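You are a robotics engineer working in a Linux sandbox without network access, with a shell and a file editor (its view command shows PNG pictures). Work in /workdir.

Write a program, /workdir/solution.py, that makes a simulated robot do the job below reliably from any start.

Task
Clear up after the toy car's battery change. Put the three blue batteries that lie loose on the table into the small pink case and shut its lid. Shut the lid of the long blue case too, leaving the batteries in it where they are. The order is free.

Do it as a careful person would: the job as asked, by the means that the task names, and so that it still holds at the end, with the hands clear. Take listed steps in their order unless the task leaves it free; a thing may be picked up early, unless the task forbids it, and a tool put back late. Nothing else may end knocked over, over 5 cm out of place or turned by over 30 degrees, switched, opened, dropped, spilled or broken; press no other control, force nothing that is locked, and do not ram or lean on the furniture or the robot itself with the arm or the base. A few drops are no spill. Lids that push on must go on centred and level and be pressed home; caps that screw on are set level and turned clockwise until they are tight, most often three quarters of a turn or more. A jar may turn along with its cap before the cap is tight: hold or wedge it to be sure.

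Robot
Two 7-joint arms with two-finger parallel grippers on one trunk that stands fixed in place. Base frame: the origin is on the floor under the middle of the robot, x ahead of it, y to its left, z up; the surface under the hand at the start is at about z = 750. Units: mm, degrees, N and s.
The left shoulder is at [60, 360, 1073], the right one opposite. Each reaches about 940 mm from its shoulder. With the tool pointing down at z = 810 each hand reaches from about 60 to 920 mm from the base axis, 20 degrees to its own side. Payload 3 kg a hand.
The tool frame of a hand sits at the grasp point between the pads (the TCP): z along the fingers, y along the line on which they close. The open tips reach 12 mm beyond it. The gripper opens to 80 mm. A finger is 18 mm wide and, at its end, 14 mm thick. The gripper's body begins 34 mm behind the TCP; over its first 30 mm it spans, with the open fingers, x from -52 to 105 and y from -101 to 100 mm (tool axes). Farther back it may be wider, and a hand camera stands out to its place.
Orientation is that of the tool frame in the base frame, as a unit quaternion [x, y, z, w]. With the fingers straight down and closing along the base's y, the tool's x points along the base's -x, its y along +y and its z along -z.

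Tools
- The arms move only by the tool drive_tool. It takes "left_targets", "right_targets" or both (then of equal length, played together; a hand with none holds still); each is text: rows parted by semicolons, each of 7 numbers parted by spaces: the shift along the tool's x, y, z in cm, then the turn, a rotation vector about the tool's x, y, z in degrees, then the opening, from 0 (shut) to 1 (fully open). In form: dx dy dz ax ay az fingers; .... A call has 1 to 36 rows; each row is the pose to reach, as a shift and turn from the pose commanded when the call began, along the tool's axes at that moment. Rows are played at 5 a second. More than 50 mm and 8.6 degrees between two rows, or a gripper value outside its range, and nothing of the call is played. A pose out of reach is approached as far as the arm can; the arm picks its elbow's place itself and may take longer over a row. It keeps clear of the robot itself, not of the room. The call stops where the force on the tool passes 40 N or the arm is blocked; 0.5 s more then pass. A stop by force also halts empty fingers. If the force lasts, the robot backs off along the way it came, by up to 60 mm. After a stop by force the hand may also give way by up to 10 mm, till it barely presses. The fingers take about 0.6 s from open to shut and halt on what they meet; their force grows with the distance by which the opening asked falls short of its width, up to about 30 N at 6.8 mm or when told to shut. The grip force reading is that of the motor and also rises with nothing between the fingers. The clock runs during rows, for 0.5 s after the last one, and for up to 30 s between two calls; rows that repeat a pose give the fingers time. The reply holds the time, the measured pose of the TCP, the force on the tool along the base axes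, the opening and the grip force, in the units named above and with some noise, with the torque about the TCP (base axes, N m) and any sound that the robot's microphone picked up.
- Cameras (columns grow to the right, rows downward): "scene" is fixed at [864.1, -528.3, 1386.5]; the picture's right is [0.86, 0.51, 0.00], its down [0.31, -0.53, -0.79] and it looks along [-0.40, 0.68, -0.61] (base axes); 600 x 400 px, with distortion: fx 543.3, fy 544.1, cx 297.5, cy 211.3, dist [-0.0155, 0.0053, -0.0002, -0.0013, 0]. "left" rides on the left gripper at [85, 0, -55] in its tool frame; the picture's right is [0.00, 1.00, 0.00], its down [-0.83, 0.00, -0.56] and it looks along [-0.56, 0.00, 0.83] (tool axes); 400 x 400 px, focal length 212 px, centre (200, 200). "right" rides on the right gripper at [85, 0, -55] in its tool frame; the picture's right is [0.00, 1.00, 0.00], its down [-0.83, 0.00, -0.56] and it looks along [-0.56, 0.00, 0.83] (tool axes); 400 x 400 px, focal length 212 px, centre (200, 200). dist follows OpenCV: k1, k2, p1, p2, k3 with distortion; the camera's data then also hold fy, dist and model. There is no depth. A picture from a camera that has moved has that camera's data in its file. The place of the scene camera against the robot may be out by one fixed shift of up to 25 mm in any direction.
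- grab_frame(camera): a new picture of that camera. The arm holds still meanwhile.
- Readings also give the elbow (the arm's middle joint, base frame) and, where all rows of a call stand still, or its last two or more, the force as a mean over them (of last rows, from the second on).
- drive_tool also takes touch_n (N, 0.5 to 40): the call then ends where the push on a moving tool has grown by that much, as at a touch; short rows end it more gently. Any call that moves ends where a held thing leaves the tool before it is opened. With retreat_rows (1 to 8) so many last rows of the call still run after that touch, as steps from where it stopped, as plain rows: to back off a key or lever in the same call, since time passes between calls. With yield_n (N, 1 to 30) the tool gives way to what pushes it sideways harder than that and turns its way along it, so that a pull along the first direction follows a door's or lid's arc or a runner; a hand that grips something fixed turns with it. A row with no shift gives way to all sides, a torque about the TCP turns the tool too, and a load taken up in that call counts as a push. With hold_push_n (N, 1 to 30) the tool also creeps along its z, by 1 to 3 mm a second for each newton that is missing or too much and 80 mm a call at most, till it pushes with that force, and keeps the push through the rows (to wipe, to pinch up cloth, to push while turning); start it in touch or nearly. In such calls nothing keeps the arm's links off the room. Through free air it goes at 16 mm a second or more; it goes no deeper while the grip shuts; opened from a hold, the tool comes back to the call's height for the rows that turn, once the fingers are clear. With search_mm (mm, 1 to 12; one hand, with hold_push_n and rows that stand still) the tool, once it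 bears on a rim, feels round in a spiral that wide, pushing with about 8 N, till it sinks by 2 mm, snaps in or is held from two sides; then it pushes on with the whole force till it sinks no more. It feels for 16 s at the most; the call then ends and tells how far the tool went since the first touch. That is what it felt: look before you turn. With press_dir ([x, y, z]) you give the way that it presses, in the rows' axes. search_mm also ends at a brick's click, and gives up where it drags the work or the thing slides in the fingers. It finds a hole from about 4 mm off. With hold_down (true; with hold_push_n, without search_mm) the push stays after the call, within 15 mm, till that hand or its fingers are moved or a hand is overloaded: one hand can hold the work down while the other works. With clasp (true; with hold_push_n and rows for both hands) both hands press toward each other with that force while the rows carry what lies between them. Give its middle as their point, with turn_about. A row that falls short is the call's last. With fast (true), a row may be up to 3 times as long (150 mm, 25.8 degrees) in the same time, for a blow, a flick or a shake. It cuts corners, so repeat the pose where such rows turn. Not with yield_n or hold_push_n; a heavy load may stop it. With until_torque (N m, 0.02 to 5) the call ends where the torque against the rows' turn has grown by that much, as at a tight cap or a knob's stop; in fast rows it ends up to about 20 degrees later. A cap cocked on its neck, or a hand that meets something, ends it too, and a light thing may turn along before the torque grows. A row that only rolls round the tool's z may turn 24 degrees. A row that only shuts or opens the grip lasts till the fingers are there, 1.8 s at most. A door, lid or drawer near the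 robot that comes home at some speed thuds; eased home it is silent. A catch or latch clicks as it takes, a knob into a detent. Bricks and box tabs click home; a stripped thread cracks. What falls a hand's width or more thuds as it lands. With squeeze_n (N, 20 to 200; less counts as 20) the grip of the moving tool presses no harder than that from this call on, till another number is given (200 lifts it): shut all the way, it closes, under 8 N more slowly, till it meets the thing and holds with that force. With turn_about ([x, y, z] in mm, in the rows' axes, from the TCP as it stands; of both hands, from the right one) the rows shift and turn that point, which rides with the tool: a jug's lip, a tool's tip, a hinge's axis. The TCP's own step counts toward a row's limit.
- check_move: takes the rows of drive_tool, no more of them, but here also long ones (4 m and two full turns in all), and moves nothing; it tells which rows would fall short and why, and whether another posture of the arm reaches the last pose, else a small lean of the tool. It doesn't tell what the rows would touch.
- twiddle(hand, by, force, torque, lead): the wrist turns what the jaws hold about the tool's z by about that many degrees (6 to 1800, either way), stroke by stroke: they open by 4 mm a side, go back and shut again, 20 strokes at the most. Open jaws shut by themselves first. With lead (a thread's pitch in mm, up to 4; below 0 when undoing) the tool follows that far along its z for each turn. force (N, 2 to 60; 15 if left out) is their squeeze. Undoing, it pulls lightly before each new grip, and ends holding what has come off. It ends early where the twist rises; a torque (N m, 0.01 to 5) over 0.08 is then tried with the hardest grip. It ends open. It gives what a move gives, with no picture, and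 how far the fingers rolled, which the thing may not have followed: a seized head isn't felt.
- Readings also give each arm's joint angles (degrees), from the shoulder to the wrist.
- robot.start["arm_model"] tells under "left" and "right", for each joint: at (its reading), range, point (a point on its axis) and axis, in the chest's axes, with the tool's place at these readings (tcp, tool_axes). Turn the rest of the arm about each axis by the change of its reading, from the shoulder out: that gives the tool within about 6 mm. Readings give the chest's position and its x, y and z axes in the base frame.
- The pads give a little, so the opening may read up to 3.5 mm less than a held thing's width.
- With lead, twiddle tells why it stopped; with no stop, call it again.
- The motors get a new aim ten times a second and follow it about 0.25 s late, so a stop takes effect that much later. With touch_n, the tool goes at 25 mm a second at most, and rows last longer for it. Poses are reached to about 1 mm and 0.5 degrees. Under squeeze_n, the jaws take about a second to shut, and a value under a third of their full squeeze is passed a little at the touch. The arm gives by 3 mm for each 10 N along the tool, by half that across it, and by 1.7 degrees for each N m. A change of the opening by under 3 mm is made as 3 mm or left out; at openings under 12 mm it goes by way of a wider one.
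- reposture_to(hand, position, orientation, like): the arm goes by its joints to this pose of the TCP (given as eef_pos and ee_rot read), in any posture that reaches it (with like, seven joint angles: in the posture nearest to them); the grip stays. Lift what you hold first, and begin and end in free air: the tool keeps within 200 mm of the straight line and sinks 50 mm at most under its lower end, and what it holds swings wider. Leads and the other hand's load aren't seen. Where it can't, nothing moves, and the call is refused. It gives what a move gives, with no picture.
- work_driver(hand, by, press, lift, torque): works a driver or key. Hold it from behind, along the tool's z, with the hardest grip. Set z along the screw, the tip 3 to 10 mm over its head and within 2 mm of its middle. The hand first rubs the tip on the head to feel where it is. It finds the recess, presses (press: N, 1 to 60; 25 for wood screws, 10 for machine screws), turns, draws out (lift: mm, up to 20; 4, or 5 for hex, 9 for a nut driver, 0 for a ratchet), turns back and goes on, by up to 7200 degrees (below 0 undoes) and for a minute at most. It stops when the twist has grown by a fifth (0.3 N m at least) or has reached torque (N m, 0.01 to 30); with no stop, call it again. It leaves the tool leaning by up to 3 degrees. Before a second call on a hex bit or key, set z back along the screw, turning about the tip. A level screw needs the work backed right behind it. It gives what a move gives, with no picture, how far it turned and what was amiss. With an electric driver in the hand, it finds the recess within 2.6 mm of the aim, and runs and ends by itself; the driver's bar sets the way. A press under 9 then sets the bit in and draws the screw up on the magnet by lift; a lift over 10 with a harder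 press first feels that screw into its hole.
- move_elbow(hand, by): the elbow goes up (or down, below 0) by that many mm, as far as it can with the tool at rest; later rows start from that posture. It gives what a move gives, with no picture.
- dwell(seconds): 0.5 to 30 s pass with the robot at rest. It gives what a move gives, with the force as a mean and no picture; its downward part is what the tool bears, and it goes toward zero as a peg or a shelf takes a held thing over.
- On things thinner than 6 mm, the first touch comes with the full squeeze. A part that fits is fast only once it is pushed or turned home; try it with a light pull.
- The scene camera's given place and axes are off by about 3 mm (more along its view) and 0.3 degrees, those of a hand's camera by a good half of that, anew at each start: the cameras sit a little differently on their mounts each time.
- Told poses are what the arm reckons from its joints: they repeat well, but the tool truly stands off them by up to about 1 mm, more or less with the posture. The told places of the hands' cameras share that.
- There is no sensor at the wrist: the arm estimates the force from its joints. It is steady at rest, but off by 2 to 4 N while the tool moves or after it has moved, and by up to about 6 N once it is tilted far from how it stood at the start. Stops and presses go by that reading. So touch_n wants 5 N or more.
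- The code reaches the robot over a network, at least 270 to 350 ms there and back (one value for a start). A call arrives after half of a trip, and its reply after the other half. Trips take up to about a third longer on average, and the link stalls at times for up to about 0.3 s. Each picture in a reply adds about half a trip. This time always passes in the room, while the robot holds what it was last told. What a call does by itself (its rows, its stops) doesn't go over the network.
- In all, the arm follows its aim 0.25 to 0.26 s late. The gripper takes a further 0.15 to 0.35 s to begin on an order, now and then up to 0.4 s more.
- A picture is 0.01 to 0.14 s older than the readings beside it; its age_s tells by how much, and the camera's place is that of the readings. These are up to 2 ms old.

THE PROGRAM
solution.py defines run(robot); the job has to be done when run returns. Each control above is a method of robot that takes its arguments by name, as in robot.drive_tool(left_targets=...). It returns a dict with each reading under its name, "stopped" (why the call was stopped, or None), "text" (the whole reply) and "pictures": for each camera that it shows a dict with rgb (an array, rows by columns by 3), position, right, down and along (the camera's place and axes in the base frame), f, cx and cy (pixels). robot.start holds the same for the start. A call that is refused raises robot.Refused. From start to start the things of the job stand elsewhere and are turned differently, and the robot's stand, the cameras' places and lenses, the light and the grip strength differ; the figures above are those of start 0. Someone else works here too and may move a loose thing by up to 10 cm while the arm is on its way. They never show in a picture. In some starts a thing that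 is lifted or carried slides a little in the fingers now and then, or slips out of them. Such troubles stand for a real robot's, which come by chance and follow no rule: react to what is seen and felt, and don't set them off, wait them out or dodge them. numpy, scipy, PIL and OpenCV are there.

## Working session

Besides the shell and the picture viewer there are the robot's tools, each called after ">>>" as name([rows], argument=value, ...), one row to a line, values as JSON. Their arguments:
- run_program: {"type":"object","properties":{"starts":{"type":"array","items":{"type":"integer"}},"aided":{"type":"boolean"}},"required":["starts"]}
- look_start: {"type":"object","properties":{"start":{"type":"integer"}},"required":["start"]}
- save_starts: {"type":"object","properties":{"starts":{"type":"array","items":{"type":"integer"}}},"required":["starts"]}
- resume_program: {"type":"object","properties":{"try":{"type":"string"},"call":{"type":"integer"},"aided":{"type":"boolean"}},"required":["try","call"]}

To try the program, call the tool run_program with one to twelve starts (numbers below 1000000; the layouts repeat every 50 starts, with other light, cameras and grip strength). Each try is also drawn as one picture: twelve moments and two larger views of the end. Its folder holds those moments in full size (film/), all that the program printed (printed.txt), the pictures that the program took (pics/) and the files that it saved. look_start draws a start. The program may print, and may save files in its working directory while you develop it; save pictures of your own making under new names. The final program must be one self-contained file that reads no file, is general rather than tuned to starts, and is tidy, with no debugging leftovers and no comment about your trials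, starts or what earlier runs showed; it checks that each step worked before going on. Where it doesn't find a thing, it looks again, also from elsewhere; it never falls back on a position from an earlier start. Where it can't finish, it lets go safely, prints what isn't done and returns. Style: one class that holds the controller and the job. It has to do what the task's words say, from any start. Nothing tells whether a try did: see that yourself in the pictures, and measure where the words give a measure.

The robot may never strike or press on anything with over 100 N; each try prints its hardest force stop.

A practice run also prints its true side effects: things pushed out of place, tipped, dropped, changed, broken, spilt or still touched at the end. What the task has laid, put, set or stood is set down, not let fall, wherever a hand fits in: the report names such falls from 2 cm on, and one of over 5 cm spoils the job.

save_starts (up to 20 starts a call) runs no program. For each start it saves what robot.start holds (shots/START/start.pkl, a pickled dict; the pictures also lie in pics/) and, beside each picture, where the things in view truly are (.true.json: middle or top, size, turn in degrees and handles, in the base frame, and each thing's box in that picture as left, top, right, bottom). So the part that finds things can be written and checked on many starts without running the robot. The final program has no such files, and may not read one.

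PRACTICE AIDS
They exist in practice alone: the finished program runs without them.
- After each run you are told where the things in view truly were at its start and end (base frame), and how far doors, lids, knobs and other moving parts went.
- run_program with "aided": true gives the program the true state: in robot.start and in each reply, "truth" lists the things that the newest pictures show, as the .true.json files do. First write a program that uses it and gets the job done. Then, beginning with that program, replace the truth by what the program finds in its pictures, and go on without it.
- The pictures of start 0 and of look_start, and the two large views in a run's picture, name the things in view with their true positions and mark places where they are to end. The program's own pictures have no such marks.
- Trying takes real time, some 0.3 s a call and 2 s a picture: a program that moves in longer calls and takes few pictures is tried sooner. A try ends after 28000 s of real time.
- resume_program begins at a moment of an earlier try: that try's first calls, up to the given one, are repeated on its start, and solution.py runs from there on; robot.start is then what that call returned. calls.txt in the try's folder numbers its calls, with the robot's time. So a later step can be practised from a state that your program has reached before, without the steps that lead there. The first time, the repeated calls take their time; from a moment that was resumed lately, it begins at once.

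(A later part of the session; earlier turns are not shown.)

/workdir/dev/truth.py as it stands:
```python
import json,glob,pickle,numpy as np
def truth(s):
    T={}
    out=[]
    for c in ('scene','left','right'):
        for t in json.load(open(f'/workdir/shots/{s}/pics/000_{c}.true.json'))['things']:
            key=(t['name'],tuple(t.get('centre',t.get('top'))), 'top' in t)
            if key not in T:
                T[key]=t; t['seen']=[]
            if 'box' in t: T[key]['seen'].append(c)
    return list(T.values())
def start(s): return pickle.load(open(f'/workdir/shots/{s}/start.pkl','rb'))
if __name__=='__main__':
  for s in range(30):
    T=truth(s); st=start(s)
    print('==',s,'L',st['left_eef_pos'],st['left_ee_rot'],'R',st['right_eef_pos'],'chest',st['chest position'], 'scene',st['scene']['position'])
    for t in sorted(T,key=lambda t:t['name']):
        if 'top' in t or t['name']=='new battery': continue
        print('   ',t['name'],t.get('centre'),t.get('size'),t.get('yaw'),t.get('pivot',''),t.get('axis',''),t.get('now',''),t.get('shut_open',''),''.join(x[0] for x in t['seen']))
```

```bash
cd /workdir; python3 -c "
import pickle
s=pickle.load(open('shots/0/start.pkl','rb'));print(s.keys())"; sed -i "s/st\['scene'\]/st['pictures']['scene']/" dev/truth.py; python3 dev/truth.py
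```

```text
dict_keys(['stopped', 'text', 'time_s', 'left_eef_pos', 'left_ee_rot', 'left_force', 'left_ft_torque', 'left_grip_width', 'left_finger_force', 'left_joint angles', 'left_elbow', 'right_eef_pos', 'right_ee_rot', 'right_force', 'right_ft_torque', 'right_grip_width', 'right_finger_force', 'right_joint angles', 'right_elbow', 'chest position', 'chest axes', 'pictures', 'arm_model'])
== 0 L [564.4, 184.0, 1097.1] [0.0, 1.0, 0.0, 0.0] R [470.6, -242.8, 1100.9] chest [0.0, -0.3, 1072.9] scene [ 864.1 -528.3 1386.5]
    blue case [570.0, -200.0, 760.0] [200.0, 74.0, 20.0] -90.0     slr
    blue case lid [613.0, -200.0, 808.0] None None [608.0, -200.0, 770.0] [0.0, 1.0, 0.0] 90.0 [0.0, 95.0] slr
    pink case [563.0, 58.0, 761.0] [112.0, 88.0, 22.0] 44.0     slr
    pink case lid [528.0, 94.0, 818.0] None None [532.0, 90.0, 772.0] [-0.72, -0.69, 0.0] 90.0 [0.0, 95.0] slr
    plush bee [767.0, 417.0, 778.0] None None     sl
    toy car battery [763.0, 151.0, 757.0] [50.0, 14.0, 14.0] 96.0     slr
    toy car battery [604.0, 200.0, 757.0] [50.0, 14.0, 14.0] 41.0     sl
    toy car battery [733.0, 32.0, 757.0] [50.0, 14.0, 14.0] -16.0     slr
== 1 L [596.8, 263.8, 1077.5] [0.0, 1.0, 0.0, 0.0] R [488.7, -202.9, 1080.4] chest [0.1, 0.0, 1072.8] scene [ 782.3 -501.1 1560.1]
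    blue case [520.0, -250.0, 760.0] [200.0, 74.0, 20.0] -90.0     sr
    blue case lid [563.0, -250.0, 808.0] None None [558.0, -250.0, 770.0] [0.0, 1.0, 0.0] 90.0 [0.0, 95.0] sr
    forward button [646.0, 500.0, 777.0] None None  [0.0, 0.0, -1.0] -0.0 [0.0, 2.0] l
    pink case [544.0, 1.0, 761.0] [112.0, 88.0, 22.0] -101.0     slr
    pink case lid [593.0, -9.0, 818.0] None None [588.0, -8.0, 772.0] [0.19, 0.98, 0.0] 90.0 [0.0, 95.0] slr
    plush bee [717.0, 367.0, 778.0] None None     sl
    plush lamb [798.0, 495.0, 778.0] None None     sl
    remote control [612.0, 490.0, 763.0] [63.0, 118.0, 27.0] -86.0     sl
    reverse button [647.0, 484.0, 777.0] None None  [0.0, 0.0, -1.0] -0.0 [0.0, 2.0] l
    toy car battery [858.0, 103.0, 757.0] [50.0, 14.0, 14.0] -17.0     sl
    toy car battery [463.0, 135.0, 757.0] [50.0, 14.0, 14.0] -69.0     slr
    toy car battery [457.0, 223.0, 757.0] [50.0, 14.0, 14.0] 64.0     sl
== 2 L [558.2, 227.1, 1012.3] [0.0, 1.0, 0.0, 0.0] R [560.5, -171.8, 1042.2] chest [0.0, -0.0, 1072.9] scene [ 232.8  629.8 1310.7]
    blue case [570.0, -200.0, 760.0] [200.0, 74.0, 20.0] -90.0     sr
    blue case lid [613.0, -200.0, 808.0] None None [608.0, -200.0, 770.0] [0.0, 1.0, 0.0] 90.0 [0.0, 95.0] sr
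    pink case [698.0, 71.0, 761.0] [112.0, 88.0, 22.0] 179.0     slr
    pink case lid [697.0, 21.0, 818.0] None None [698.0, 26.0, 772.0] [1.0, -0.01, 0.0] 90.0 [0.0, 95.0] slr
    plush bee [767.0, 417.0, 778.0] None None     sl
    radio car [807.0, -270.0, 778.0] [82.0, 190.0, 42.0] -90.0     sr
    rear wheel pair [752.0, -270.0, 764.0] None None [752.0, -270.0, 764.0] [0.0, 1.0, 0.0] -0.0 [0.0, 360.0] s
    remote control [662.0, 540.0, 763.0] [63.0, 118.0, 27.0] -86.0     l
    reverse button [697.0, 533.0, 777.0] None None  [0.0, 0.0, -1.0] -0.0 [0.0, 2.0] l
    toy car battery [591.0, 173.0, 757.0] [50.0, 14.0, 14.0] 41.0     sl
    toy car battery [485.0, 237.0, 757.0] [50.0, 14.0, 14.0] 86.0     sl
    toy car battery [454.0, 57.0, 757.0] [50.0, 14.0, 14.0] 113.0     slr
== 3 L [491.8, 188.9, 1029.2] [0.001, 1.0, 0.0, 0.0] R [564.6, -230.1, 1001.7] chest [0.1, -0.0, 1073.0] scene [ 152.9 -536.3 1336.1]
    blue case [670.0, -250.0, 760.0] [200.0, 74.0, 20.0] -90.0     slr
    blue case lid [713.0, -250.0, 808.0] None None [708.0, -250.0, 770.0] [0.0, 1.0, 0.0] 90.0 [0.0, 95.0] slr
    front wheel pair [917.0, -320.0, 764.0] None None [917.0, -320.0, 764.0] [0.0, 1.0, 0.0] -0.0 [0.0, 360.0] l
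    pink case [706.0, 100.0, 761.0] [112.0, 88.0, 22.0] 11.0     slr
    pink case lid [697.0, 149.0, 818.0] None None [698.0, 144.0, 772.0] [-0.98, -0.18, 0.0] 90.0 [0.0, 95.0] sl
    radio car [860.0, -320.0, 778.0] [82.0, 190.0, 42.0] -90.0     slr
    rear wheel pair [805.0, -320.0, 764.0] None None [805.0, -320.0, 764.0] [0.0, 1.0, 0.0] -0.0 [0.0, 360.0] s
    toy car battery [533.0, 10.0, 757.0] [50.0, 14.0, 14.0] -26.0     slr
    toy car battery [672.0, 224.0, 757.0] [50.0, 14.0, 14.0] 10.0     sl
    toy car battery [580.0, 164.0, 757.0] [50.0, 14.0, 14.0] -21.0     sl
== 4 L [601.6, 301.5, 1015.3] [0.0, 1.0, 0.0, 0.0] R [483.8, -239.2, 1061.7] chest [0.2, 0.2, 1073.1] scene [ 937.1 -605.1 1332.5]
    blue case [620.0, -300.0, 760.0] [200.0, 74.0, 20.0] -90.0     sr
    blue case lid [663.0, -300.0, 808.0] None None [658.0, -300.0, 770.0] [0.0, 1.0, 0.0] 90.0 [0.0, 95.0] sr
    forward button [745.0, 450.0, 777.0] None None  [0.0, 0.0, -1.0] -0.0 [0.0, 2.0] l
    pink case [498.0, 122.0, 761.0] [112.0, 88.0, 22.0] 105.0     slr
    pink case lid [450.0, 109.0, 818.0] None None [455.0, 110.0, 772.0] [0.27, -0.96, 0.0] 90.0 [0.0, 95.0] s
    plastic pot plant [714.0, 534.0, 823.0] [104.0, 116.0, 146.0] -90.0     sl
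    plush bee [817.0, 317.0, 778.0] None None     sl
    remote control [712.0, 440.0, 763.0] [63.0, 118.0, 27.0] -86.0     sl
    reverse button [747.0, 433.0, 777.0] None None  [0.0, 0.0, -1.0] -0.0 [0.0, 2.0] l
    toy car battery [680.0, -71.0, 757.0] [50.0, 14.0, 14.0] 156.0     sr
    toy car battery [870.0, 140.0, 757.0] [50.0, 14.0, 14.0] 70.0     slr
    toy car battery [666.0, 225.0, 757.0] [50.0, 14.0, 14.0] -26.0     sl
== 5 L [557.3, 251.0, 1023.3] [0.001, 1.0, 0.0, 0.0] R [515.0, -192.1, 1009.0] chest [-0.1, 0.1, 1072.9] scene [ 140.   603.3 1379.7]
    blue case [470.0, -200.0, 760.0] [200.0, 74.0, 20.0] -90.0     sr
    blue case lid [513.0, -200.0, 808.0] None None [508.0, -200.0, 770.0] [0.0, 1.0, 0.0] 90.0 [0.0, 95.0] sr
    pink case [513.0, 8.0, 761.0] [112.0, 88.0, 22.0] -3.0     slr
    pink case lid [516.0, 58.0, 818.0] None None [516.0, 52.0, 772.0] [-1.0, 0.06, 0.0] 90.0 [0.0, 95.0] slr
    plush bee [667.0, 417.0, 778.0] None None     sl
    radio car [763.0, -270.0, 778.0] [82.0, 190.0, 42.0] -90.0     sr
    rear wheel pair [708.0, -270.0, 764.0] None None [708.0, -270.0, 764.0] [0.0, 1.0, 0.0] -0.0 [0.0, 360.0] s
    remote control [562.0, 540.0, 763.0] [63.0, 118.0, 27.0] -86.0     l
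    reverse button [597.0, 534.0, 777.0] None None  [0.0, 0.0, -1.0] -0.0 [0.0, 2.0] l
    toy car battery [645.0, 71.0, 757.0] [50.0, 14.0, 14.0] 166.0     slr
    toy car battery [747.0, 206.0, 757.0] [50.0, 14.0, 14.0] -106.0     slr
    toy car battery [355.0, 141.0, 757.0] [50.0, 14.0, 14.0] 151.0     s
== 6 L [512.7, 249.3, 1018.5] [-0.001, 1.0, 0.0, 0.0] R [581.2, -176.0, 1084.1] chest [0.1, -0.2, 1072.9] scene [1008.6  592.2 1381.9]
    blue case [670.0, -200.0, 760.0] [200.0, 74.0, 20.0] -90.0     slr
    blue case lid [713.0, -200.0, 808.0] None None [708.0, -200.0, 770.0] [0.0, 1.0, 0.0] 90.0 [0.0, 95.0] slr
    pink case [738.0, 94.0, 761.0] [112.0, 88.0, 22.0] -171.0     slr
    pink case lid [746.0, 45.0, 818.0] None None [745.0, 50.0, 772.0] [0.99, 0.16, 0.0] 90.0 [0.0, 95.0] slr
    toy car battery [808.0, 203.0, 757.0] [50.0, 14.0, 14.0] 37.0     slr
    toy car battery [937.0, 217.0, 757.0] [50.0, 14.0, 14.0] -65.0     slr
    toy car battery [545.0, 41.0, 757.0] [50.0, 14.0, 14.0] -81.0     slr
== 7 L [474.7, 227.2, 1020.9] [-0.003, 1.0, -0.001, -0.001] R [623.9, -278.1, 1054.2] chest [-0.0, -0.0, 1073.0] scene [ 947.4  477.3 1454.3]
    blue case [620.0, -250.0, 760.0] [200.0, 74.0, 20.0] -90.0     sr
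    blue case lid [663.0, -250.0, 808.0] None None [658.0, -250.0, 770.0] [0.0, 1.0, 0.0] 90.0 [0.0, 95.0] sr
    front wheel pair [936.0, -320.0, 764.0] None None [936.0, -320.0, 764.0] [0.0, 1.0, 0.0] -0.0 [0.0, 360.0] sl
    notebook [730.0, -580.0, 756.0] [155.0, 210.0, 13.0] -6.0     sr
    pink case [768.0, 151.0, 761.0] [112.0, 88.0, 22.0] -90.0     slr
    pink case lid [818.0, 151.0, 818.0] None None [813.0, 151.0, 772.0] [0.0, 1.0, 0.0] 90.0 [0.0, 95.0] sl
    radio car [879.0, -320.0, 778.0] [82.0, 190.0, 42.0] -90.0     slr
    rear wheel pair [824.0, -320.0, 764.0] None None [824.0, -320.0, 764.0] [0.0, 1.0, 0.0] -0.0 [0.0, 360.0] s
    remote control [712.0, 490.0, 763.0] [63.0, 118.0, 27.0] -86.0     l
    toy car battery [634.0, 4.0, 757.0] [50.0, 14.0, 14.0] -63.0     slr
    toy car battery [560.0, 274.0, 757.0] [50.0, 14.0, 14.0] 75.0     sl
    toy car battery [542.0, 194.0, 757.0] [50.0, 14.0, 14.0] -72.0     sl
== 8 L [631.0, 253.4, 1067.0] [0.0, 1.0, 0.0, 0.0] R [521.7, -201.1, 1088.3] chest [-0.1, -0.1, 1073.0] scene [ 851.6  657.8 1353.2]
    blue case [620.0, -300.0, 760.0] [200.0, 74.0, 20.0] -90.0     sr
    blue case lid [663.0, -300.0, 808.0] None None [658.0, -300.0, 770.0] [0.0, 1.0, 0.0] 90.0 [0.0, 95.0] sr
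    forward button [745.0, 450.0, 777.0] None None  [0.0, 0.0, -1.0] -0.0 [0.0, 2.0] l
    pink case [857.0, 67.0, 761.0] [112.0, 88.0, 22.0] 12.0     slr
    pink case lid [847.0, 116.0, 818.0] None None [848.0, 111.0, 772.0] [-0.98, -0.2, 0.0] 90.0 [0.0, 95.0] slr
    plastic pot plant [714.0, 534.0, 823.0] [104.0, 116.0, 146.0] -90.0     l
    plush bee [817.0, 317.0, 778.0] None None     slr
    remote control [712.0, 440.0, 763.0] [63.0, 118.0, 27.0] -86.0     l
    reverse button [747.0, 433.0, 777.0] None None  [0.0, 0.0, -1.0] -0.0 [0.0, 2.0] l
    toy car battery [650.0, -68.0, 757.0] [50.0, 14.0, 14.0] 1.0     slr
    toy car battery [868.0, 179.0, 757.0] [50.0, 14.0, 14.0] 66.0     slr
    toy car battery [520.0, 186.0, 757.0] [50.0, 14.0, 14.0] -38.0     sl
== 9 L [662.3, 210.8, 1094.3] [0.0, 1.0, 0.0, 0.0] R [484.6, -236.9, 1014.3] chest [-0.0, -0.1, 1073.2] scene [ 872.2 -565.4 1379. ]
    blue case [570.0, -250.0, 760.0] [200.0, 74.0, 20.0] -90.0     sr
    blue case lid [613.0, -250.0, 808.0] None None [608.0, -250.0, 770.0] [0.0, 1.0, 0.0] 90.0 [0.0, 95.0] sr
    forward button [696.0, 500.0, 777.0] None None  [0.0, 0.0, -1.0] -0.0 [0.0, 2.0] l
    pink case [742.0, 141.0, 761.0] [112.0, 88.0, 22.0] 44.0     slr
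    pink case lid [708.0, 177.0, 818.0] None None [711.0, 173.0, 772.0] [-0.72, -0.69, 0.0] 90.0 [0.0, 95.0] sl
    plush bee [767.0, 367.0, 778.0] None None     sl
    radio car [830.0, -320.0, 778.0] [82.0, 190.0, 42.0] -90.0     r
    remote control [662.0, 490.0, 763.0] [63.0, 118.0, 27.0] -86.0     sl
    reverse button [697.0, 483.0, 777.0] None None  [0.0, 0.0, -1.0] -0.0 [0.0, 2.0] l
    toy car battery [677.0, -48.0, 757.0] [50.0, 14.0, 14.0] -44.0     slr
    toy car battery [520.0, 118.0, 757.0] [50.0, 14.0, 14.0] 156.0     sl
    toy car battery [456.0, 1.0, 757.0] [50.0, 14.0, 14.0] 89.0     sr
== 10 L [520.8, 316.0, 1098.2] [0.0, 1.0, -0.001, 0.0] R [506.0, -219.1, 1016.0] chest [-0.0, -0.0, 1073.0] scene [ 847.4  672.  1319.9]
    blue case [570.0, -200.0, 760.0] [200.0, 74.0, 20.0] -90.0     sr
    blue case lid [613.0, -200.0, 808.0] None None [608.0, -200.0, 770.0] [0.0, 1.0, 0.0] 90.0 [0.0, 95.0] sr
    front wheel pair [828.0, -270.0, 764.0] None None [828.0, -270.0, 764.0] [0.0, 1.0, 0.0] -0.0 [0.0, 360.0] s
    pink case [688.0, 75.0, 761.0] [112.0, 88.0, 22.0] -139.0     slr
    pink case lid [721.0, 37.0, 818.0] None None [717.0, 41.0, 772.0] [0.75, 0.66, 0.0] 90.0 [0.0, 95.0] slr
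    plush bee [767.0, 417.0, 778.0] None None     l
    radio car [771.0, -270.0, 778.0] [82.0, 190.0, 42.0] -90.0     sr
    rear wheel pair [716.0, -270.0, 764.0] None None [716.0, -270.0, 764.0] [0.0, 1.0, 0.0] -0.0 [0.0, 360.0] s
    remote control [662.0, 540.0, 763.0] [63.0, 118.0, 27.0] -86.0     l
    toy car battery [638.0, 283.0, 757.0] [50.0, 14.0, 14.0] 119.0     sl
    toy car battery [577.0, 325.0, 757.0] [50.0, 14.0, 14.0] -11.0     sl
    toy car battery [480.0, 156.0, 757.0] [50.0, 14.0, 14.0] 12.0     sl
== 11 L [598.5, 212.0, 1012.4] [0.0, 1.0, 0.0, 0.0] R [612.0, -239.6, 1022.0] chest [-0.2, 0.1, 1072.8] scene [ 886.7  911.  1485.2]
    blue case [670.0, -250.0, 760.0] [200.0, 74.0, 20.0] -90.0     sr
    blue case lid [713.0, -250.0, 808.0] None None [708.0, -250.0, 770.0] [0.0, 1.0, 0.0] 90.0 [0.0, 95.0] sr
    pink case [652.0, 13.0, 761.0] [112.0, 88.0, 22.0] -146.0     slr
    pink case lid [680.0, -29.0, 818.0] None None [677.0, -24.0, 772.0] [0.83, 0.55, 0.0] 90.0 [0.0, 95.0] slr
    plush bee [867.0, 367.0, 778.0] None None     sl
    radio car [870.0, -320.0, 778.0] [82.0, 190.0, 42.0] -90.0     sr
    rear wheel pair [815.0, -320.0, 764.0] None None [815.0, -320.0, 764.0] [0.0, 1.0, 0.0] -0.0 [0.0, 360.0] s
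    remote control [762.0, 490.0, 763.0] [63.0, 118.0, 27.0] -86.0     l
    reverse button [797.0, 483.0, 777.0] None None  [0.0, 0.0, -1.0] -0.0 [0.0, 2.0] l
    toy car battery [702.0, 226.0, 757.0] [50.0, 14.0, 14.0] 125.0     sl
    toy car battery [779.0, 39.0, 757.0] [50.0, 14.0, 14.0] 113.0     slr
    toy car battery [531.0, 212.0, 757.0] [50.0, 14.0, 14.0] 54.0     sl
== 12 L [561.9, 224.9, 1104.9] [0.001, 1.0, 0.0, 0.0] R [588.4, -310.5, 1024.6] chest [-0.0, 0.1, 1073.1] scene [ 182.2  911.9 1615.1]
    battery tester [810.0, -450.0, 764.0] [80.0, 100.0, 27.0] -102.0     sr
    blue case [470.0, -200.0, 760.0] [200.0, 74.0, 20.0] -90.0     sr
    blue case lid [513.0, -200.0, 808.0] None None [508.0, -200.0, 770.0] [0.0, 1.0, 0.0] 90.0 [0.0, 95.0] sr
    notebook [580.0, -530.0, 756.0] [155.0, 210.0, 13.0] -6.0     sr
    pink case lid [629.0, -43.0, 818.0] None None [631.0, -38.0, 772.0] [0.92, -0.39, 0.0] 90.0 [0.0, 95.0] slr
    plush bee [667.0, 417.0, 778.0] None None     sl
    radio car [847.0, -270.0, 778.0] [82.0, 190.0, 42.0] -90.0     slr
    rear wheel pair [792.0, -270.0, 764.0] None None [792.0, -270.0, 764.0] [0.0, 1.0, 0.0] -0.0 [0.0, 360.0] sl
    test button [798.0, -448.0, 773.0] None None  [0.0, 0.0, -1.0] -0.0 [0.0, 3.0] r
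    toy car battery [778.0, 230.0, 757.0] [50.0, 14.0, 14.0] 136.0     sl
    toy car battery [704.0, 146.0, 757.0] [50.0, 14.0, 14.0] 70.0     sl
    toy car battery [502.0, 194.0, 757.0] [50.0, 14.0, 14.0] 11.0     sl
== 13 L [444.0, 268.0, 1020.0] [0.0, 1.0, 0.0, 0.0] R [673.9, -167.5, 1077.6] chest [-0.3, -0.1, 1073.1] scene [ 960.2  784.8 1627.4]
    blue case [620.0, -200.0, 760.0] [200.0, 74.0, 20.0] -90.0     slr
    blue case lid [663.0, -200.0, 808.0] None None [658.0, -200.0, 770.0] [0.0, 1.0, 0.0] 90.0 [0.0, 95.0] sr
    front wheel pair [932.0, -270.0, 764.0] None None [932.0, -270.0, 764.0] [0.0, 1.0, 0.0] -0.0 [0.0, 360.0] sl
    pink case [675.0, 73.0, 761.0] [112.0, 88.0, 22.0] -79.0     slr
    pink case lid [724.0, 83.0, 818.0] None None [719.0, 82.0, 772.0] [-0.2, 0.98, 0.0] 90.0 [0.0, 95.0] slr
    radio car [875.0, -270.0, 778.0] [82.0, 190.0, 42.0] -90.0     slr
    rear wheel pair [820.0, -270.0, 764.0] None None [820.0, -270.0, 764.0] [0.0, 1.0, 0.0] -0.0 [0.0, 360.0] s
    toy car battery [484.0, 262.0, 757.0] [50.0, 14.0, 14.0] -105.0     sl
    toy car battery [554.0, 332.0, 757.0] [50.0, 14.0, 14.0] -166.0     sl
    toy car battery [538.0, 245.0, 757.0] [50.0, 14.0, 14.0] -119.0     sl
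== 14 L [549.5, 189.2, 1072.9] [0.0, 1.0, 0.0, 0.0] R [560.8, -218.0, 1026.4] chest [0.1, 0.0, 1073.0] scene [ 851.1 -609.9 1341.5]
< truncated lines 172-176 >
...0, 54.0, 818.0] None None [712.0, 51.0, 772.0] [-0.56, -0.83, 0.0] 90.0 [0.0, 95.0] slr
    plush bee [817.0, 367.0, 778.0] None None     sl
    radio car [836.0, -320.0, 778.0] [82.0, 190.0, 42.0] -90.0     lr
    toy car battery [763.0, 135.0, 757.0] [50.0, 14.0, 14.0] 18.0     slr
    toy car battery [734.0, 234.0, 757.0] [50.0, 14.0, 14.0] -7.0     sl
    toy car battery [520.0, 274.0, 757.0] [50.0, 14.0, 14.0] 94.0     sl
== 15 L [517.8, 134.8, 1040.1] [0.002, 1.0, 0.001, 0.0] R [477.3, -276.8, 1093.4] chest [0.1, 0.2, 1073.0] scene [ 955.   572.2 1732.4]
    blue case [620.0, -250.0, 760.0] [200.0, 74.0, 20.0] -90.0     slr
    blue case lid [663.0, -250.0, 808.0] None None [658.0, -250.0, 770.0] [0.0, 1.0, 0.0] 90.0 [0.0, 95.0] slr
    pink case [705.0, -30.0, 761.0] [112.0, 88.0, 22.0] 151.0     slr
    pink case lid [681.0, -74.0, 818.0] None None [683.0, -69.0, 772.0] [0.87, -0.49, 0.0] 90.0 [0.0, 95.0] slr
    radio car [779.0, -320.0, 778.0] [82.0, 190.0, 42.0] -90.0     slr
    rear wheel pair [724.0, -320.0, 764.0] None None [724.0, -320.0, 764.0] [0.0, 1.0, 0.0] -0.0 [0.0, 360.0] s
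    toy car battery [632.0, 129.0, 757.0] [50.0, 14.0, 14.0] 161.0     slr
    toy car battery [492.0, 91.0, 757.0] [50.0, 14.0, 14.0] 67.0     slr
    toy car battery [507.0, 187.0, 757.0] [50.0, 14.0, 14.0] -23.0     sl
== 16 L [519.8, 291.0, 999.8] [0.0, 1.0, 0.0, 0.0] R [670.1, -173.2, 1046.8] chest [0.1, -0.1, 1073.0] scene [ 287.9 -596.7 1399.4]
    blue case [570.0, -200.0, 760.0] [200.0, 74.0, 20.0] -90.0     sr
    blue case lid [613.0, -200.0, 808.0] None None [608.0, -200.0, 770.0] [0.0, 1.0, 0.0] 90.0 [0.0, 95.0] sr
    pink case [541.0, 278.0, 761.0] [112.0, 88.0, 22.0] 55.0     sl
    pink case lid [500.0, 306.0, 818.0] None None [504.0, 303.0, 772.0] [-0.57, -0.82, 0.0] 90.0 [0.0, 95.0] sl
    plush bee [767.0, 417.0, 778.0] None None     sl
    radio car [899.0, -213.0, 778.0] [82.0, 190.0, 42.0] -90.0     slr
    rear wheel pair [844.0, -213.0, 764.0] None None [844.0, -213.0, 764.0] [0.0, 1.0, 0.0] -0.0 [0.0, 360.0] s
    remote control [662.0, 540.0, 763.0] [63.0, 118.0, 27.0] -86.0     sl
    reverse button [697.0, 533.0, 777.0] None None  [0.0, 0.0, -1.0] -0.0 [0.0, 2.0] l
    toy car battery [820.0, 245.0, 757.0] [50.0, 14.0, 14.0] -37.0     sl
    toy car battery [760.0, 245.0, 757.0] [50.0, 14.0, 14.0] 121.0     sl
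    toy car battery [724.0, 322.0, 757.0] [50.0, 14.0, 14.0] -151.0     sl
== 17 L [600.2, 318.1, 1097.9] [0.001, 1.0, 0.0, 0.0] R [562.4, -164.6, 1002.6] chest [-0.1, -0.1, 1072.8] scene [ 862.1 -455.2 1354.7]
    blue case [620.0, -200.0, 760.0] [200.0, 74.0, 20.0] -90.0     sr
    blue case lid [663.0, -200.0, 808.0] None None [658.0, -200.0, 770.0] [0.0, 1.0, 0.0] 90.0 [0.0, 95.0] sr
    pink case [522.0, 94.0, 761.0] [112.0, 88.0, 22.0] 157.0     slr
    pink case lid [503.0, 48.0, 818.0] None None [505.0, 53.0, 772.0] [0.92, -0.39, 0.0] 90.0 [0.0, 95.0] slr
    plush bee [817.0, 417.0, 778.0] None None     sl
    radio car [843.0, -270.0, 778.0] [82.0, 190.0, 42.0] -90.0     r
    remote control [712.0, 540.0, 763.0] [63.0, 118.0, 27.0] -86.0     sl
    toy car battery [648.0, 23.0, 757.0] [50.0, 14.0, 14.0] 7.0     slr
    toy car battery [720.0, 157.0, 757.0] [50.0, 14.0, 14.0] -97.0     slr
    toy car battery [495.0, 214.0, 757.0] [50.0, 14.0, 14.0] 32.0     sl
== 18 L [515.6, 144.6, 1036.6] [0.0, 1.0, 0.0, 0.0] R [577.1, -262.4, 1063.7] chest [0.0, 0.0, 1072.9] scene [ 831.5 -681.9 1320.8]
    blue case [620.0, -250.0, 760.0] [200.0, 74.0, 20.0] -90.0     slr
    blue case lid [663.0, -250.0, 808.0] None None [658.0, -250.0, 770.0] [0.0, 1.0, 0.0] 90.0 [0.0, 95.0] slr
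    pink case lid [813.0, 25.0, 818.0] None None [815.0, 20.0, 772.0] [-0.92, -0.4, 0.0] 90.0 [0.0, 95.0] slr
    rear wheel pair [894.0, -367.0, 764.0] None None [894.0, -367.0, 764.0] [0.0, 1.0, 0.0] -0.0 [0.0, 360.0] l
    toy car battery [721.0, 115.0, 757.0] [50.0, 14.0, 14.0] -133.0     slr
    toy car battery [610.0, 186.0, 757.0] [50.0, 14.0, 14.0] -25.0     sl
    toy car battery [691.0, 187.0, 757.0] [50.0, 14.0, 14.0] -174.0     sl
== 19 L [557.9, 223.0, 1092.7] [0.0, 1.0, 0.0, 0.0] R [513.3, -212.4, 1090.4] chest [-0.2, 0.2, 1072.9] scene [ 937.4  311.2 1563.4]
    blue case [620.0, -300.0, 760.0] [200.0, 74.0, 20.0] -90.0     sr
    blue case lid [663.0, -300.0, 808.0] None None [658.0, -300.0, 770.0] [0.0, 1.0, 0.0] 90.0 [0.0, 95.0] sr
    pink case [670.0, 28.0, 761.0] [112.0, 88.0, 22.0] 73.0     slr
    pink case lid [622.0, 43.0, 818.0] None None [627.0, 41.0, 772.0] [-0.3, -0.96, 0.0] 90.0 [0.0, 95.0] slr
    plush bee [817.0, 317.0, 778.0] None None     slr
    remote control [712.0, 440.0, 763.0] [63.0, 118.0, 27.0] -86.0     sl
    toy car battery [728.0, 218.0, 757.0] [50.0, 14.0, 14.0] 2.0     slr
    toy car battery [829.0, 31.0, 757.0] [50.0, 14.0, 14.0] -148.0     slr
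    toy car battery [527.0, 115.0, 757.0] [50.0, 14.0, 14.0] 67.0     slr
== 20 L [582.5, 283.0, 1096.8] [0.0, 1.0, 0.0, 0.0] R [556.4, -229.8, 1001.7] chest [-0.1, -0.1, 1073.2] scene [ 890.2  508.5 1360.8]
    blue case [570.0, -200.0, 760.0] [200.0, 74.0, 20.0] -90.0     sr
    blue case lid [613.0, -200.0, 808.0] None None [608.0, -200.0, 770.0] [0.0, 1.0, 0.0] 90.0 [0.0, 95.0] sr
    notebook [680.0, -530.0, 756.0] [155.0, 210.0, 13.0] -6.0     sr
    pink case [662.0, -12.0, 761.0] [112.0, 88.0, 22.0] -161.0     slr
    pink case lid [678.0, -59.0, 818.0] None None [676.0, -54.0, 772.0] [0.95, 0.32, 0.0] 90.0 [0.0, 95.0] slr
    plush bee [767.0, 417.0, 778.0] None None     l
    radio car [899.0, -322.0, 778.0] [82.0, 190.0, 42.0] -90.0     sr
    rear wheel pair [844.0, -322.0, 764.0] None None [844.0, -322.0, 764.0] [0.0, 1.0, 0.0] -0.0 [0.0, 360.0] s
    remote control [662.0, 540.0, 763.0] [63.0, 118.0, 27.0] -86.0     l
    toy car battery [721.0, 93.0, 757.0] [50.0, 14.0, 14.0] 104.0     slr
    toy car battery [513.0, 112.0, 757.0] [50.0, 14.0, 14.0] 112.0     sl
    toy car battery [606.0, 275.0, 757.0] [50.0, 14.0, 14.0] -19.0     sl
== 21 L [601.6, 128.5, 1059.2] [0.0, 1.0, 0.001, 0.0] R [536.4, -302.8, 1034.5] chest [0.1, 0.2, 1072.9] scene [1009.7  157.5 1481.6]
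    blue case [670.0, -300.0, 760.0] [200.0, 74.0, 20.0] -90.0     slr
    blue case lid [713.0, -300.0, 808.0] None None [708.0, -300.0, 770.0] [0.0, 1.0, 0.0] 90.0 [0.0, 95.0] slr
    pink case [701.0, -25.0, 761.0] [112.0, 88.0, 22.0] 112.0     slr
    pink case lid [655.0, -44.0, 818.0] None None [660.0, -42.0, 772.0] [0.38, -0.93, 0.0] 90.0 [0.0, 95.0] slr
    plush bee [867.0, 317.0, 778.0] None None     l
    radio car [850.0, -370.0, 778.0] [82.0, 190.0, 42.0] -90.0     slr
    rear wheel pair [795.0, -370.0, 764.0] None None [795.0, -370.0, 764.0] [0.0, 1.0, 0.0] -0.0 [0.0, 360.0] s
    toy car battery [570.0, 54.0, 757.0] [50.0, 14.0, 14.0] 99.0     sl
    toy car battery [640.0, 169.0, 757.0] [50.0, 14.0, 14.0] -169.0     sl
    toy car battery [541.0, -77.0, 757.0] [50.0, 14.0, 14.0] -150.0     slr
== 22 L [521.4, 144.4, 1082.4] [0.0, 1.0, 0.0, -0.001] R [626.6, -264.5, 1007.3] chest [-0.1, -0.0, 1073.0] scene [ 858.5  261.5 1596.6]
    blue case [570.0, -250.0, 760.0] [200.0, 74.0, 20.0] -90.0     slr
    blue case lid [613.0, -250.0, 808.0] None None [608.0, -250.0, 770.0] [0.0, 1.0, 0.0] 90.0 [0.0, 95.0] slr
    front wheel pair [848.0, -320.0, 764.0] None None [848.0, -320.0, 764.0] [0.0, 1.0, 0.0] -0.0 [0.0, 360.0] sl
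    notebook [680.0, -580.0, 756.0] [155.0, 210.0, 13.0] -6.0     sr
    pink case [455.0, 39.0, 761.0] [112.0, 88.0, 22.0] -57.0     sl
    pink case lid [497.0, 66.0, 818.0] None None [492.0, 64.0, 772.0] [-0.55, 0.83, 0.0] 90.0 [0.0, 95.0] sl
    radio car [791.0, -320.0, 778.0] [82.0, 190.0, 42.0] -90.0     slr
    rear wheel pair [736.0, -320.0, 764.0] None None [736.0, -320.0, 764.0] [0.0, 1.0, 0.0] -0.0 [0.0, 360.0] sl
    test button [898.0, -498.0, 773.0] None None  [0.0, 0.0, -1.0] -0.0 [0.0, 3.0] s
    toy car battery [769.0, 133.0, 757.0] [50.0, 14.0, 14.0] -179.0     sl
    toy car battery [720.0, 64.0, 757.0] [50.0, 14.0, 14.0] -16.0     slr
    toy car battery [494.0, 155.0, 757.0] [50.0, 14.0, 14.0] 179.0     sl
== 23 L [497.7, 191.1, 1019.7] [0.002, 1.0, 0.0, 0.0] R [449.8, -305.4, 1089.2] chest [0.0, -0.1, 1073.0] scene [ 895.  -432.4 1463.2]
    blue case [620.0, -250.0, 760.0] [200.0, 74.0, 20.0] -90.0     slr
    blue case lid [663.0, -250.0, 808.0] None None [658.0, -250.0, 770.0] [0.0, 1.0, 0.0] 90.0 [0.0, 95.0] slr
    pink case [720.0, -23.0, 761.0] [112.0, 88.0, 22.0] 10.0     slr
    pink case lid [711.0, 26.0, 818.0] None None [712.0, 21.0, 772.0] [-0.98, -0.18, 0.0] 90.0 [0.0, 95.0] slr
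    plush bee [817.0, 367.0, 778.0] None None     sl
    toy car battery [626.0, 78.0, 757.0] [50.0, 14.0, 14.0] -58.0     slr
    toy car battery [487.0, 98.0, 757.0] [50.0, 14.0, 14.0] 110.0     sl
    toy car battery [570.0, -9.0, 757.0] [50.0, 14.0, 14.0] 10.0     slr
== 24 L [485.8, 239.6, 1010.3] [0.0, 1.0, 0.0, 0.0] R [583.4, -193.5, 1019.0] chest [0.1, 0.1, 1072.9] scene [ 872.7  627.7 1458.9]
    blue case [570.0, -200.0, 760.0] [200.0, 74.0, 20.0] -90.0     sr
    blue case lid [613.0, -200.0, 808.0] None None [608.0, -200.0, 770.0] [0.0, 1.0, 0.0] 90.0 [0.0, 95.0] sr
    pink case [815.0, 61.0, 761.0] [112.0, 88.0, 22.0] 65.0     slr
    pink case lid [770.0, 82.0, 818.0] None None [775.0, 80.0, 772.0] [-0.42, -0.91, 0.0] 90.0 [0.0, 95.0] slr
    plush bee [767.0, 417.0, 778.0] None None     l
    radio car [899.0, -305.0, 778.0] [82.0, 190.0, 42.0] -90.0     slr
    rear wheel pair [844.0, -305.0, 764.0] None None [844.0, -305.0, 764.0] [0.0, 1.0, 0.0] -0.0 [0.0, 360.0] s
    remote control [662.0, 540.0, 763.0] [63.0, 118.0, 27.0] -86.0     l
    reverse button [697.0, 533.0, 777.0] None None  [0.0, 0.0, -1.0] -0.0 [0.0, 2.0] l
    toy car battery [500.0, 143.0, 757.0] [50.0, 14.0, 14.0] 73.0     sl
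    toy car battery [565.0, 149.0, 757.0] [50.0, 14.0, 14.0] -104.0     sl
    toy car battery [628.0, 340.0, 757.0] [50.0, 14.0, 14.0] -1.0     sl
== 25 L [646.7, 188.1, 1049.3] [0.0, 1.0, 0.0, 0.0] R [633.1, -214.2, 1022.8] chest [-0.0, 0.2, 1073.0] scene [ 955.2 -510.5 1353.7]
    blue case [620.0, -250.0, 760.0] [200.0, 74.0, 20.0] -90.0     sr
    blue case lid [663.0, -250.0, 808.0] None None [658.0, -250.0, 770.0] [0.0, 1.0, 0.0] 90.0 [0.0, 95.0] sr
    forward button [746.0, 500.0, 777.0] None None  [0.0, 0.0, -1.0] -0.0 [0.0, 2.0] sl
    pink case [736.0, 51.0, 761.0] [112.0, 88.0, 22.0] 137.0     slr
    pink case lid [702.0, 14.0, 818.0] None None [706.0, 18.0, 772.0] [0.73, -0.68, 0.0] 90.0 [0.0, 95.0] slr
    plush bee [817.0, 367.0, 778.0] None None     sl
    radio car [816.0, -320.0, 778.0] [82.0, 190.0, 42.0] -90.0     r
    remote control [712.0, 490.0, 763.0] [63.0, 118.0, 27.0] -86.0     sl
    reverse button [747.0, 483.0, 777.0] None None  [0.0, 0.0, -1.0] -0.0 [0.0, 2.0] sl
    toy car battery [745.0, 193.0, 757.0] [50.0, 14.0, 14.0] 125.0     sl
    toy car battery [550.0, 33.0, 757.0] [50.0, 14.0, 14.0] 117.0     slr
    toy car battery [591.0, 164.0, 757.0] [50.0, 14.0, 14.0] -70.0     sl
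== 26 L [530.1, 135.6, 1070.6] [0.0, 1.0, 0.0, 0.0] R [514.3, -350.3, 1055.0] chest [-0.1, 0.0, 1073.1] scene [ 810.6 -544.1 1518.8]
    blue case [620.0, -300.0, 760.0] [200.0, 74.0, 20.0] -90.0     slr
    blue case lid [663.0, -300.0, 808.0] None None [658.0, -300.0, 770.0] [0.0, 1.0, 0.0] 90.0 [0.0, 95.0] slr
    pink case [745.0, -210.0, 761.0] [112.0, 88.0, 22.0] 155.0     slr
    pink case lid [724.0, -255.0, 818.0] None None [726.0, -250.0, 772.0] [0.91, -0.42, 0.0] 90.0 [0.0, 95.0] slr
    plush bee [817.0, 317.0, 778.0] None None     sl
    toy car battery [861.0, 47.0, 757.0] [50.0, 14.0, 14.0] 159.0     slr
    toy car battery [710.0, -85.0, 757.0] [50.0, 14.0, 14.0] -61.0     slr
    toy car battery [770.0, 170.0, 757.0] [50.0, 14.0, 14.0] -137.0     sl
== 27 L [524.6, 162.0, 1027.5] [0.002, 1.0, 0.0, -0.001] R [564.8, -371.1, 1041.7] chest [-0.0, -0.1, 1073.0] scene [ 881.2 -535.8 1481.1]
    blue case [620.0, -250.0, 760.0] [200.0, 74.0, 20.0] -90.0     slr
    blue case lid [663.0, -250.0, 808.0] None None [658.0, -250.0, 770.0] [0.0, 1.0, 0.0] 90.0 [0.0, 95.0] slr
    front wheel pair [854.0, -320.0, 764.0] None None [854.0, -320.0, 764.0] [0.0, 1.0, 0.0] -0.0 [0.0, 360.0] l
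    notebook [730.0, -580.0, 756.0] [155.0, 210.0, 13.0] -6.0     r
    pink case [511.0, -19.0, 761.0] [112.0, 88.0, 22.0] 158.0     sl
    pink case lid [492.0, -65.0, 818.0] None None [494.0, -61.0, 772.0] [0.93, -0.37, 0.0] 90.0 [0.0, 95.0] sl
    plush bee [817.0, 367.0, 778.0] None None     sl
    radio car [797.0, -320.0, 778.0] [82.0, 190.0, 42.0] -90.0     slr
    toy car battery [712.0, 131.0, 757.0] [50.0, 14.0, 14.0] 17.0     sl
    toy car battery [699.0, 50.0, 757.0] [50.0, 14.0, 14.0] -153.0     sl
    toy car battery [537.0, 120.0, 757.0] [50.0, 14.0, 14.0] -149.0     sl
== 28 L [482.5, 201.6, 1052.0] [0.001, 1.0, 0.0, 0.0] R [474.8, -262.5, 1027.9] chest [-0.0, 0.1, 1073.0] scene [ 847.6 -579.1 1493.4]
    blue case [570.0, -250.0, 760.0] [200.0, 74.0, 20.0] -90.0     slr
    blue case lid [613.0, -250.0, 808.0] None None [608.0, -250.0, 770.0] [0.0, 1.0, 0.0] 90.0 [0.0, 95.0] sr
    pink case [693.0, 15.0, 761.0] [112.0, 88.0, 22.0] -45.0     slr
    pink case lid [728.0, 50.0, 818.0] None None [725.0, 46.0, 772.0] [-0.71, 0.71, 0.0] 90.0 [0.0, 95.0] slr
    plush bee [767.0, 367.0, 778.0] None None     sl
    remote control [662.0, 490.0, 763.0] [63.0, 118.0, 27.0] -86.0     sl
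    toy car battery [862.0, 158.0, 757.0] [50.0, 14.0, 14.0] 72.0     slr
    toy car battery [853.0, 268.0, 757.0] [50.0, 14.0, 14.0] 2.0     sl
    toy car battery [503.0, 91.0, 757.0] [50.0, 14.0, 14.0] -170.0     sl
== 29 L [654.3, 204.0, 1061.2] [0.001, 1.0, 0.0, 0.0] R [656.3, -240.2, 1011.9] chest [0.1, 0.1, 1073.0] scene [ 864.4  549.3 1489.9]
    blue case [620.0, -250.0, 760.0] [200.0, 74.0, 20.0] -90.0     sr
    blue case lid [663.0, -250.0, 808.0] None None [658.0, -250.0, 770.0] [0.0, 1.0, 0.0] 90.0 [0.0, 95.0] sr
    pink case [805.0, -31.0, 761.0] [112.0, 88.0, 22.0] -102.0     slr
    pink case lid [854.0, -41.0, 818.0] None None [849.0, -40.0, 772.0] [0.2, 0.98, 0.0] 90.0 [0.0, 95.0] slr
    plush bee [817.0, 367.0, 778.0] None None     l
    radio car [949.0, -391.0, 778.0] [82.0, 190.0, 42.0] -90.0     sr
    rear wheel pair [894.0, -391.0, 764.0] None None [894.0, -391.0, 764.0] [0.0, 1.0, 0.0] -0.0 [0.0, 360.0] sr
    remote control [712.0, 490.0, 763.0] [63.0, 118.0, 27.0] -86.0     l
    reverse button [747.0, 483.0, 777.0] None None  [0.0, 0.0, -1.0] -0.0 [0.0, 2.0] l
    toy car battery [733.0, 264.0, 757.0] [50.0, 14.0, 14.0] 168.0     sl
    toy car battery [595.0, 274.0, 757.0] [50.0, 14.0, 14.0] -58.0     sl
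    toy car battery [666.0, 284.0, 757.0] [50.0, 14.0, 14.0] 1.0     sl
```

```bash
cd /workdir; cat > dev/mont.py <<'E'
from PIL import Image, ImageDraw
import sys
def mont(files,out,cols,size=None,labels=None):
    ims=[Image.open(f).convert('RGB') if isinstance(f,str) else Image.fromarray(f) for f in files]
    if size: ims=[i.resize(size,Image.LANCZOS) for i in ims]
    w=max(i.width for i in ims);h=max(i.height for i in ims)
    rows=(len(ims)+cols-1)//cols
    M=Image.new('RGB',(w*cols,h*rows))
    for k,i in enumerate(ims):
        if labels: ImageDraw.Draw(i).text((3,3),str(labels[k]),fill=(255,255,0))
        M.paste(i,((k%cols)*w,(k//cols)*h))
    M.save(out)
E
cd dev; python3 -c "
from mont import *
r=range(0,12)
mont([f'../shots/{s}/pics/000_scene.png' for s in r],'m1.png',3,labels=list(r))
mont([f'../shots/{s}/pics/000_left.png' for s in r],'m2.png',4,labels=list(r))
mont([f'../shots/{s}/pics/000_right.png' for s in r],'m3.png',4,labels=list(r))
"
```

```text
(no output)
```

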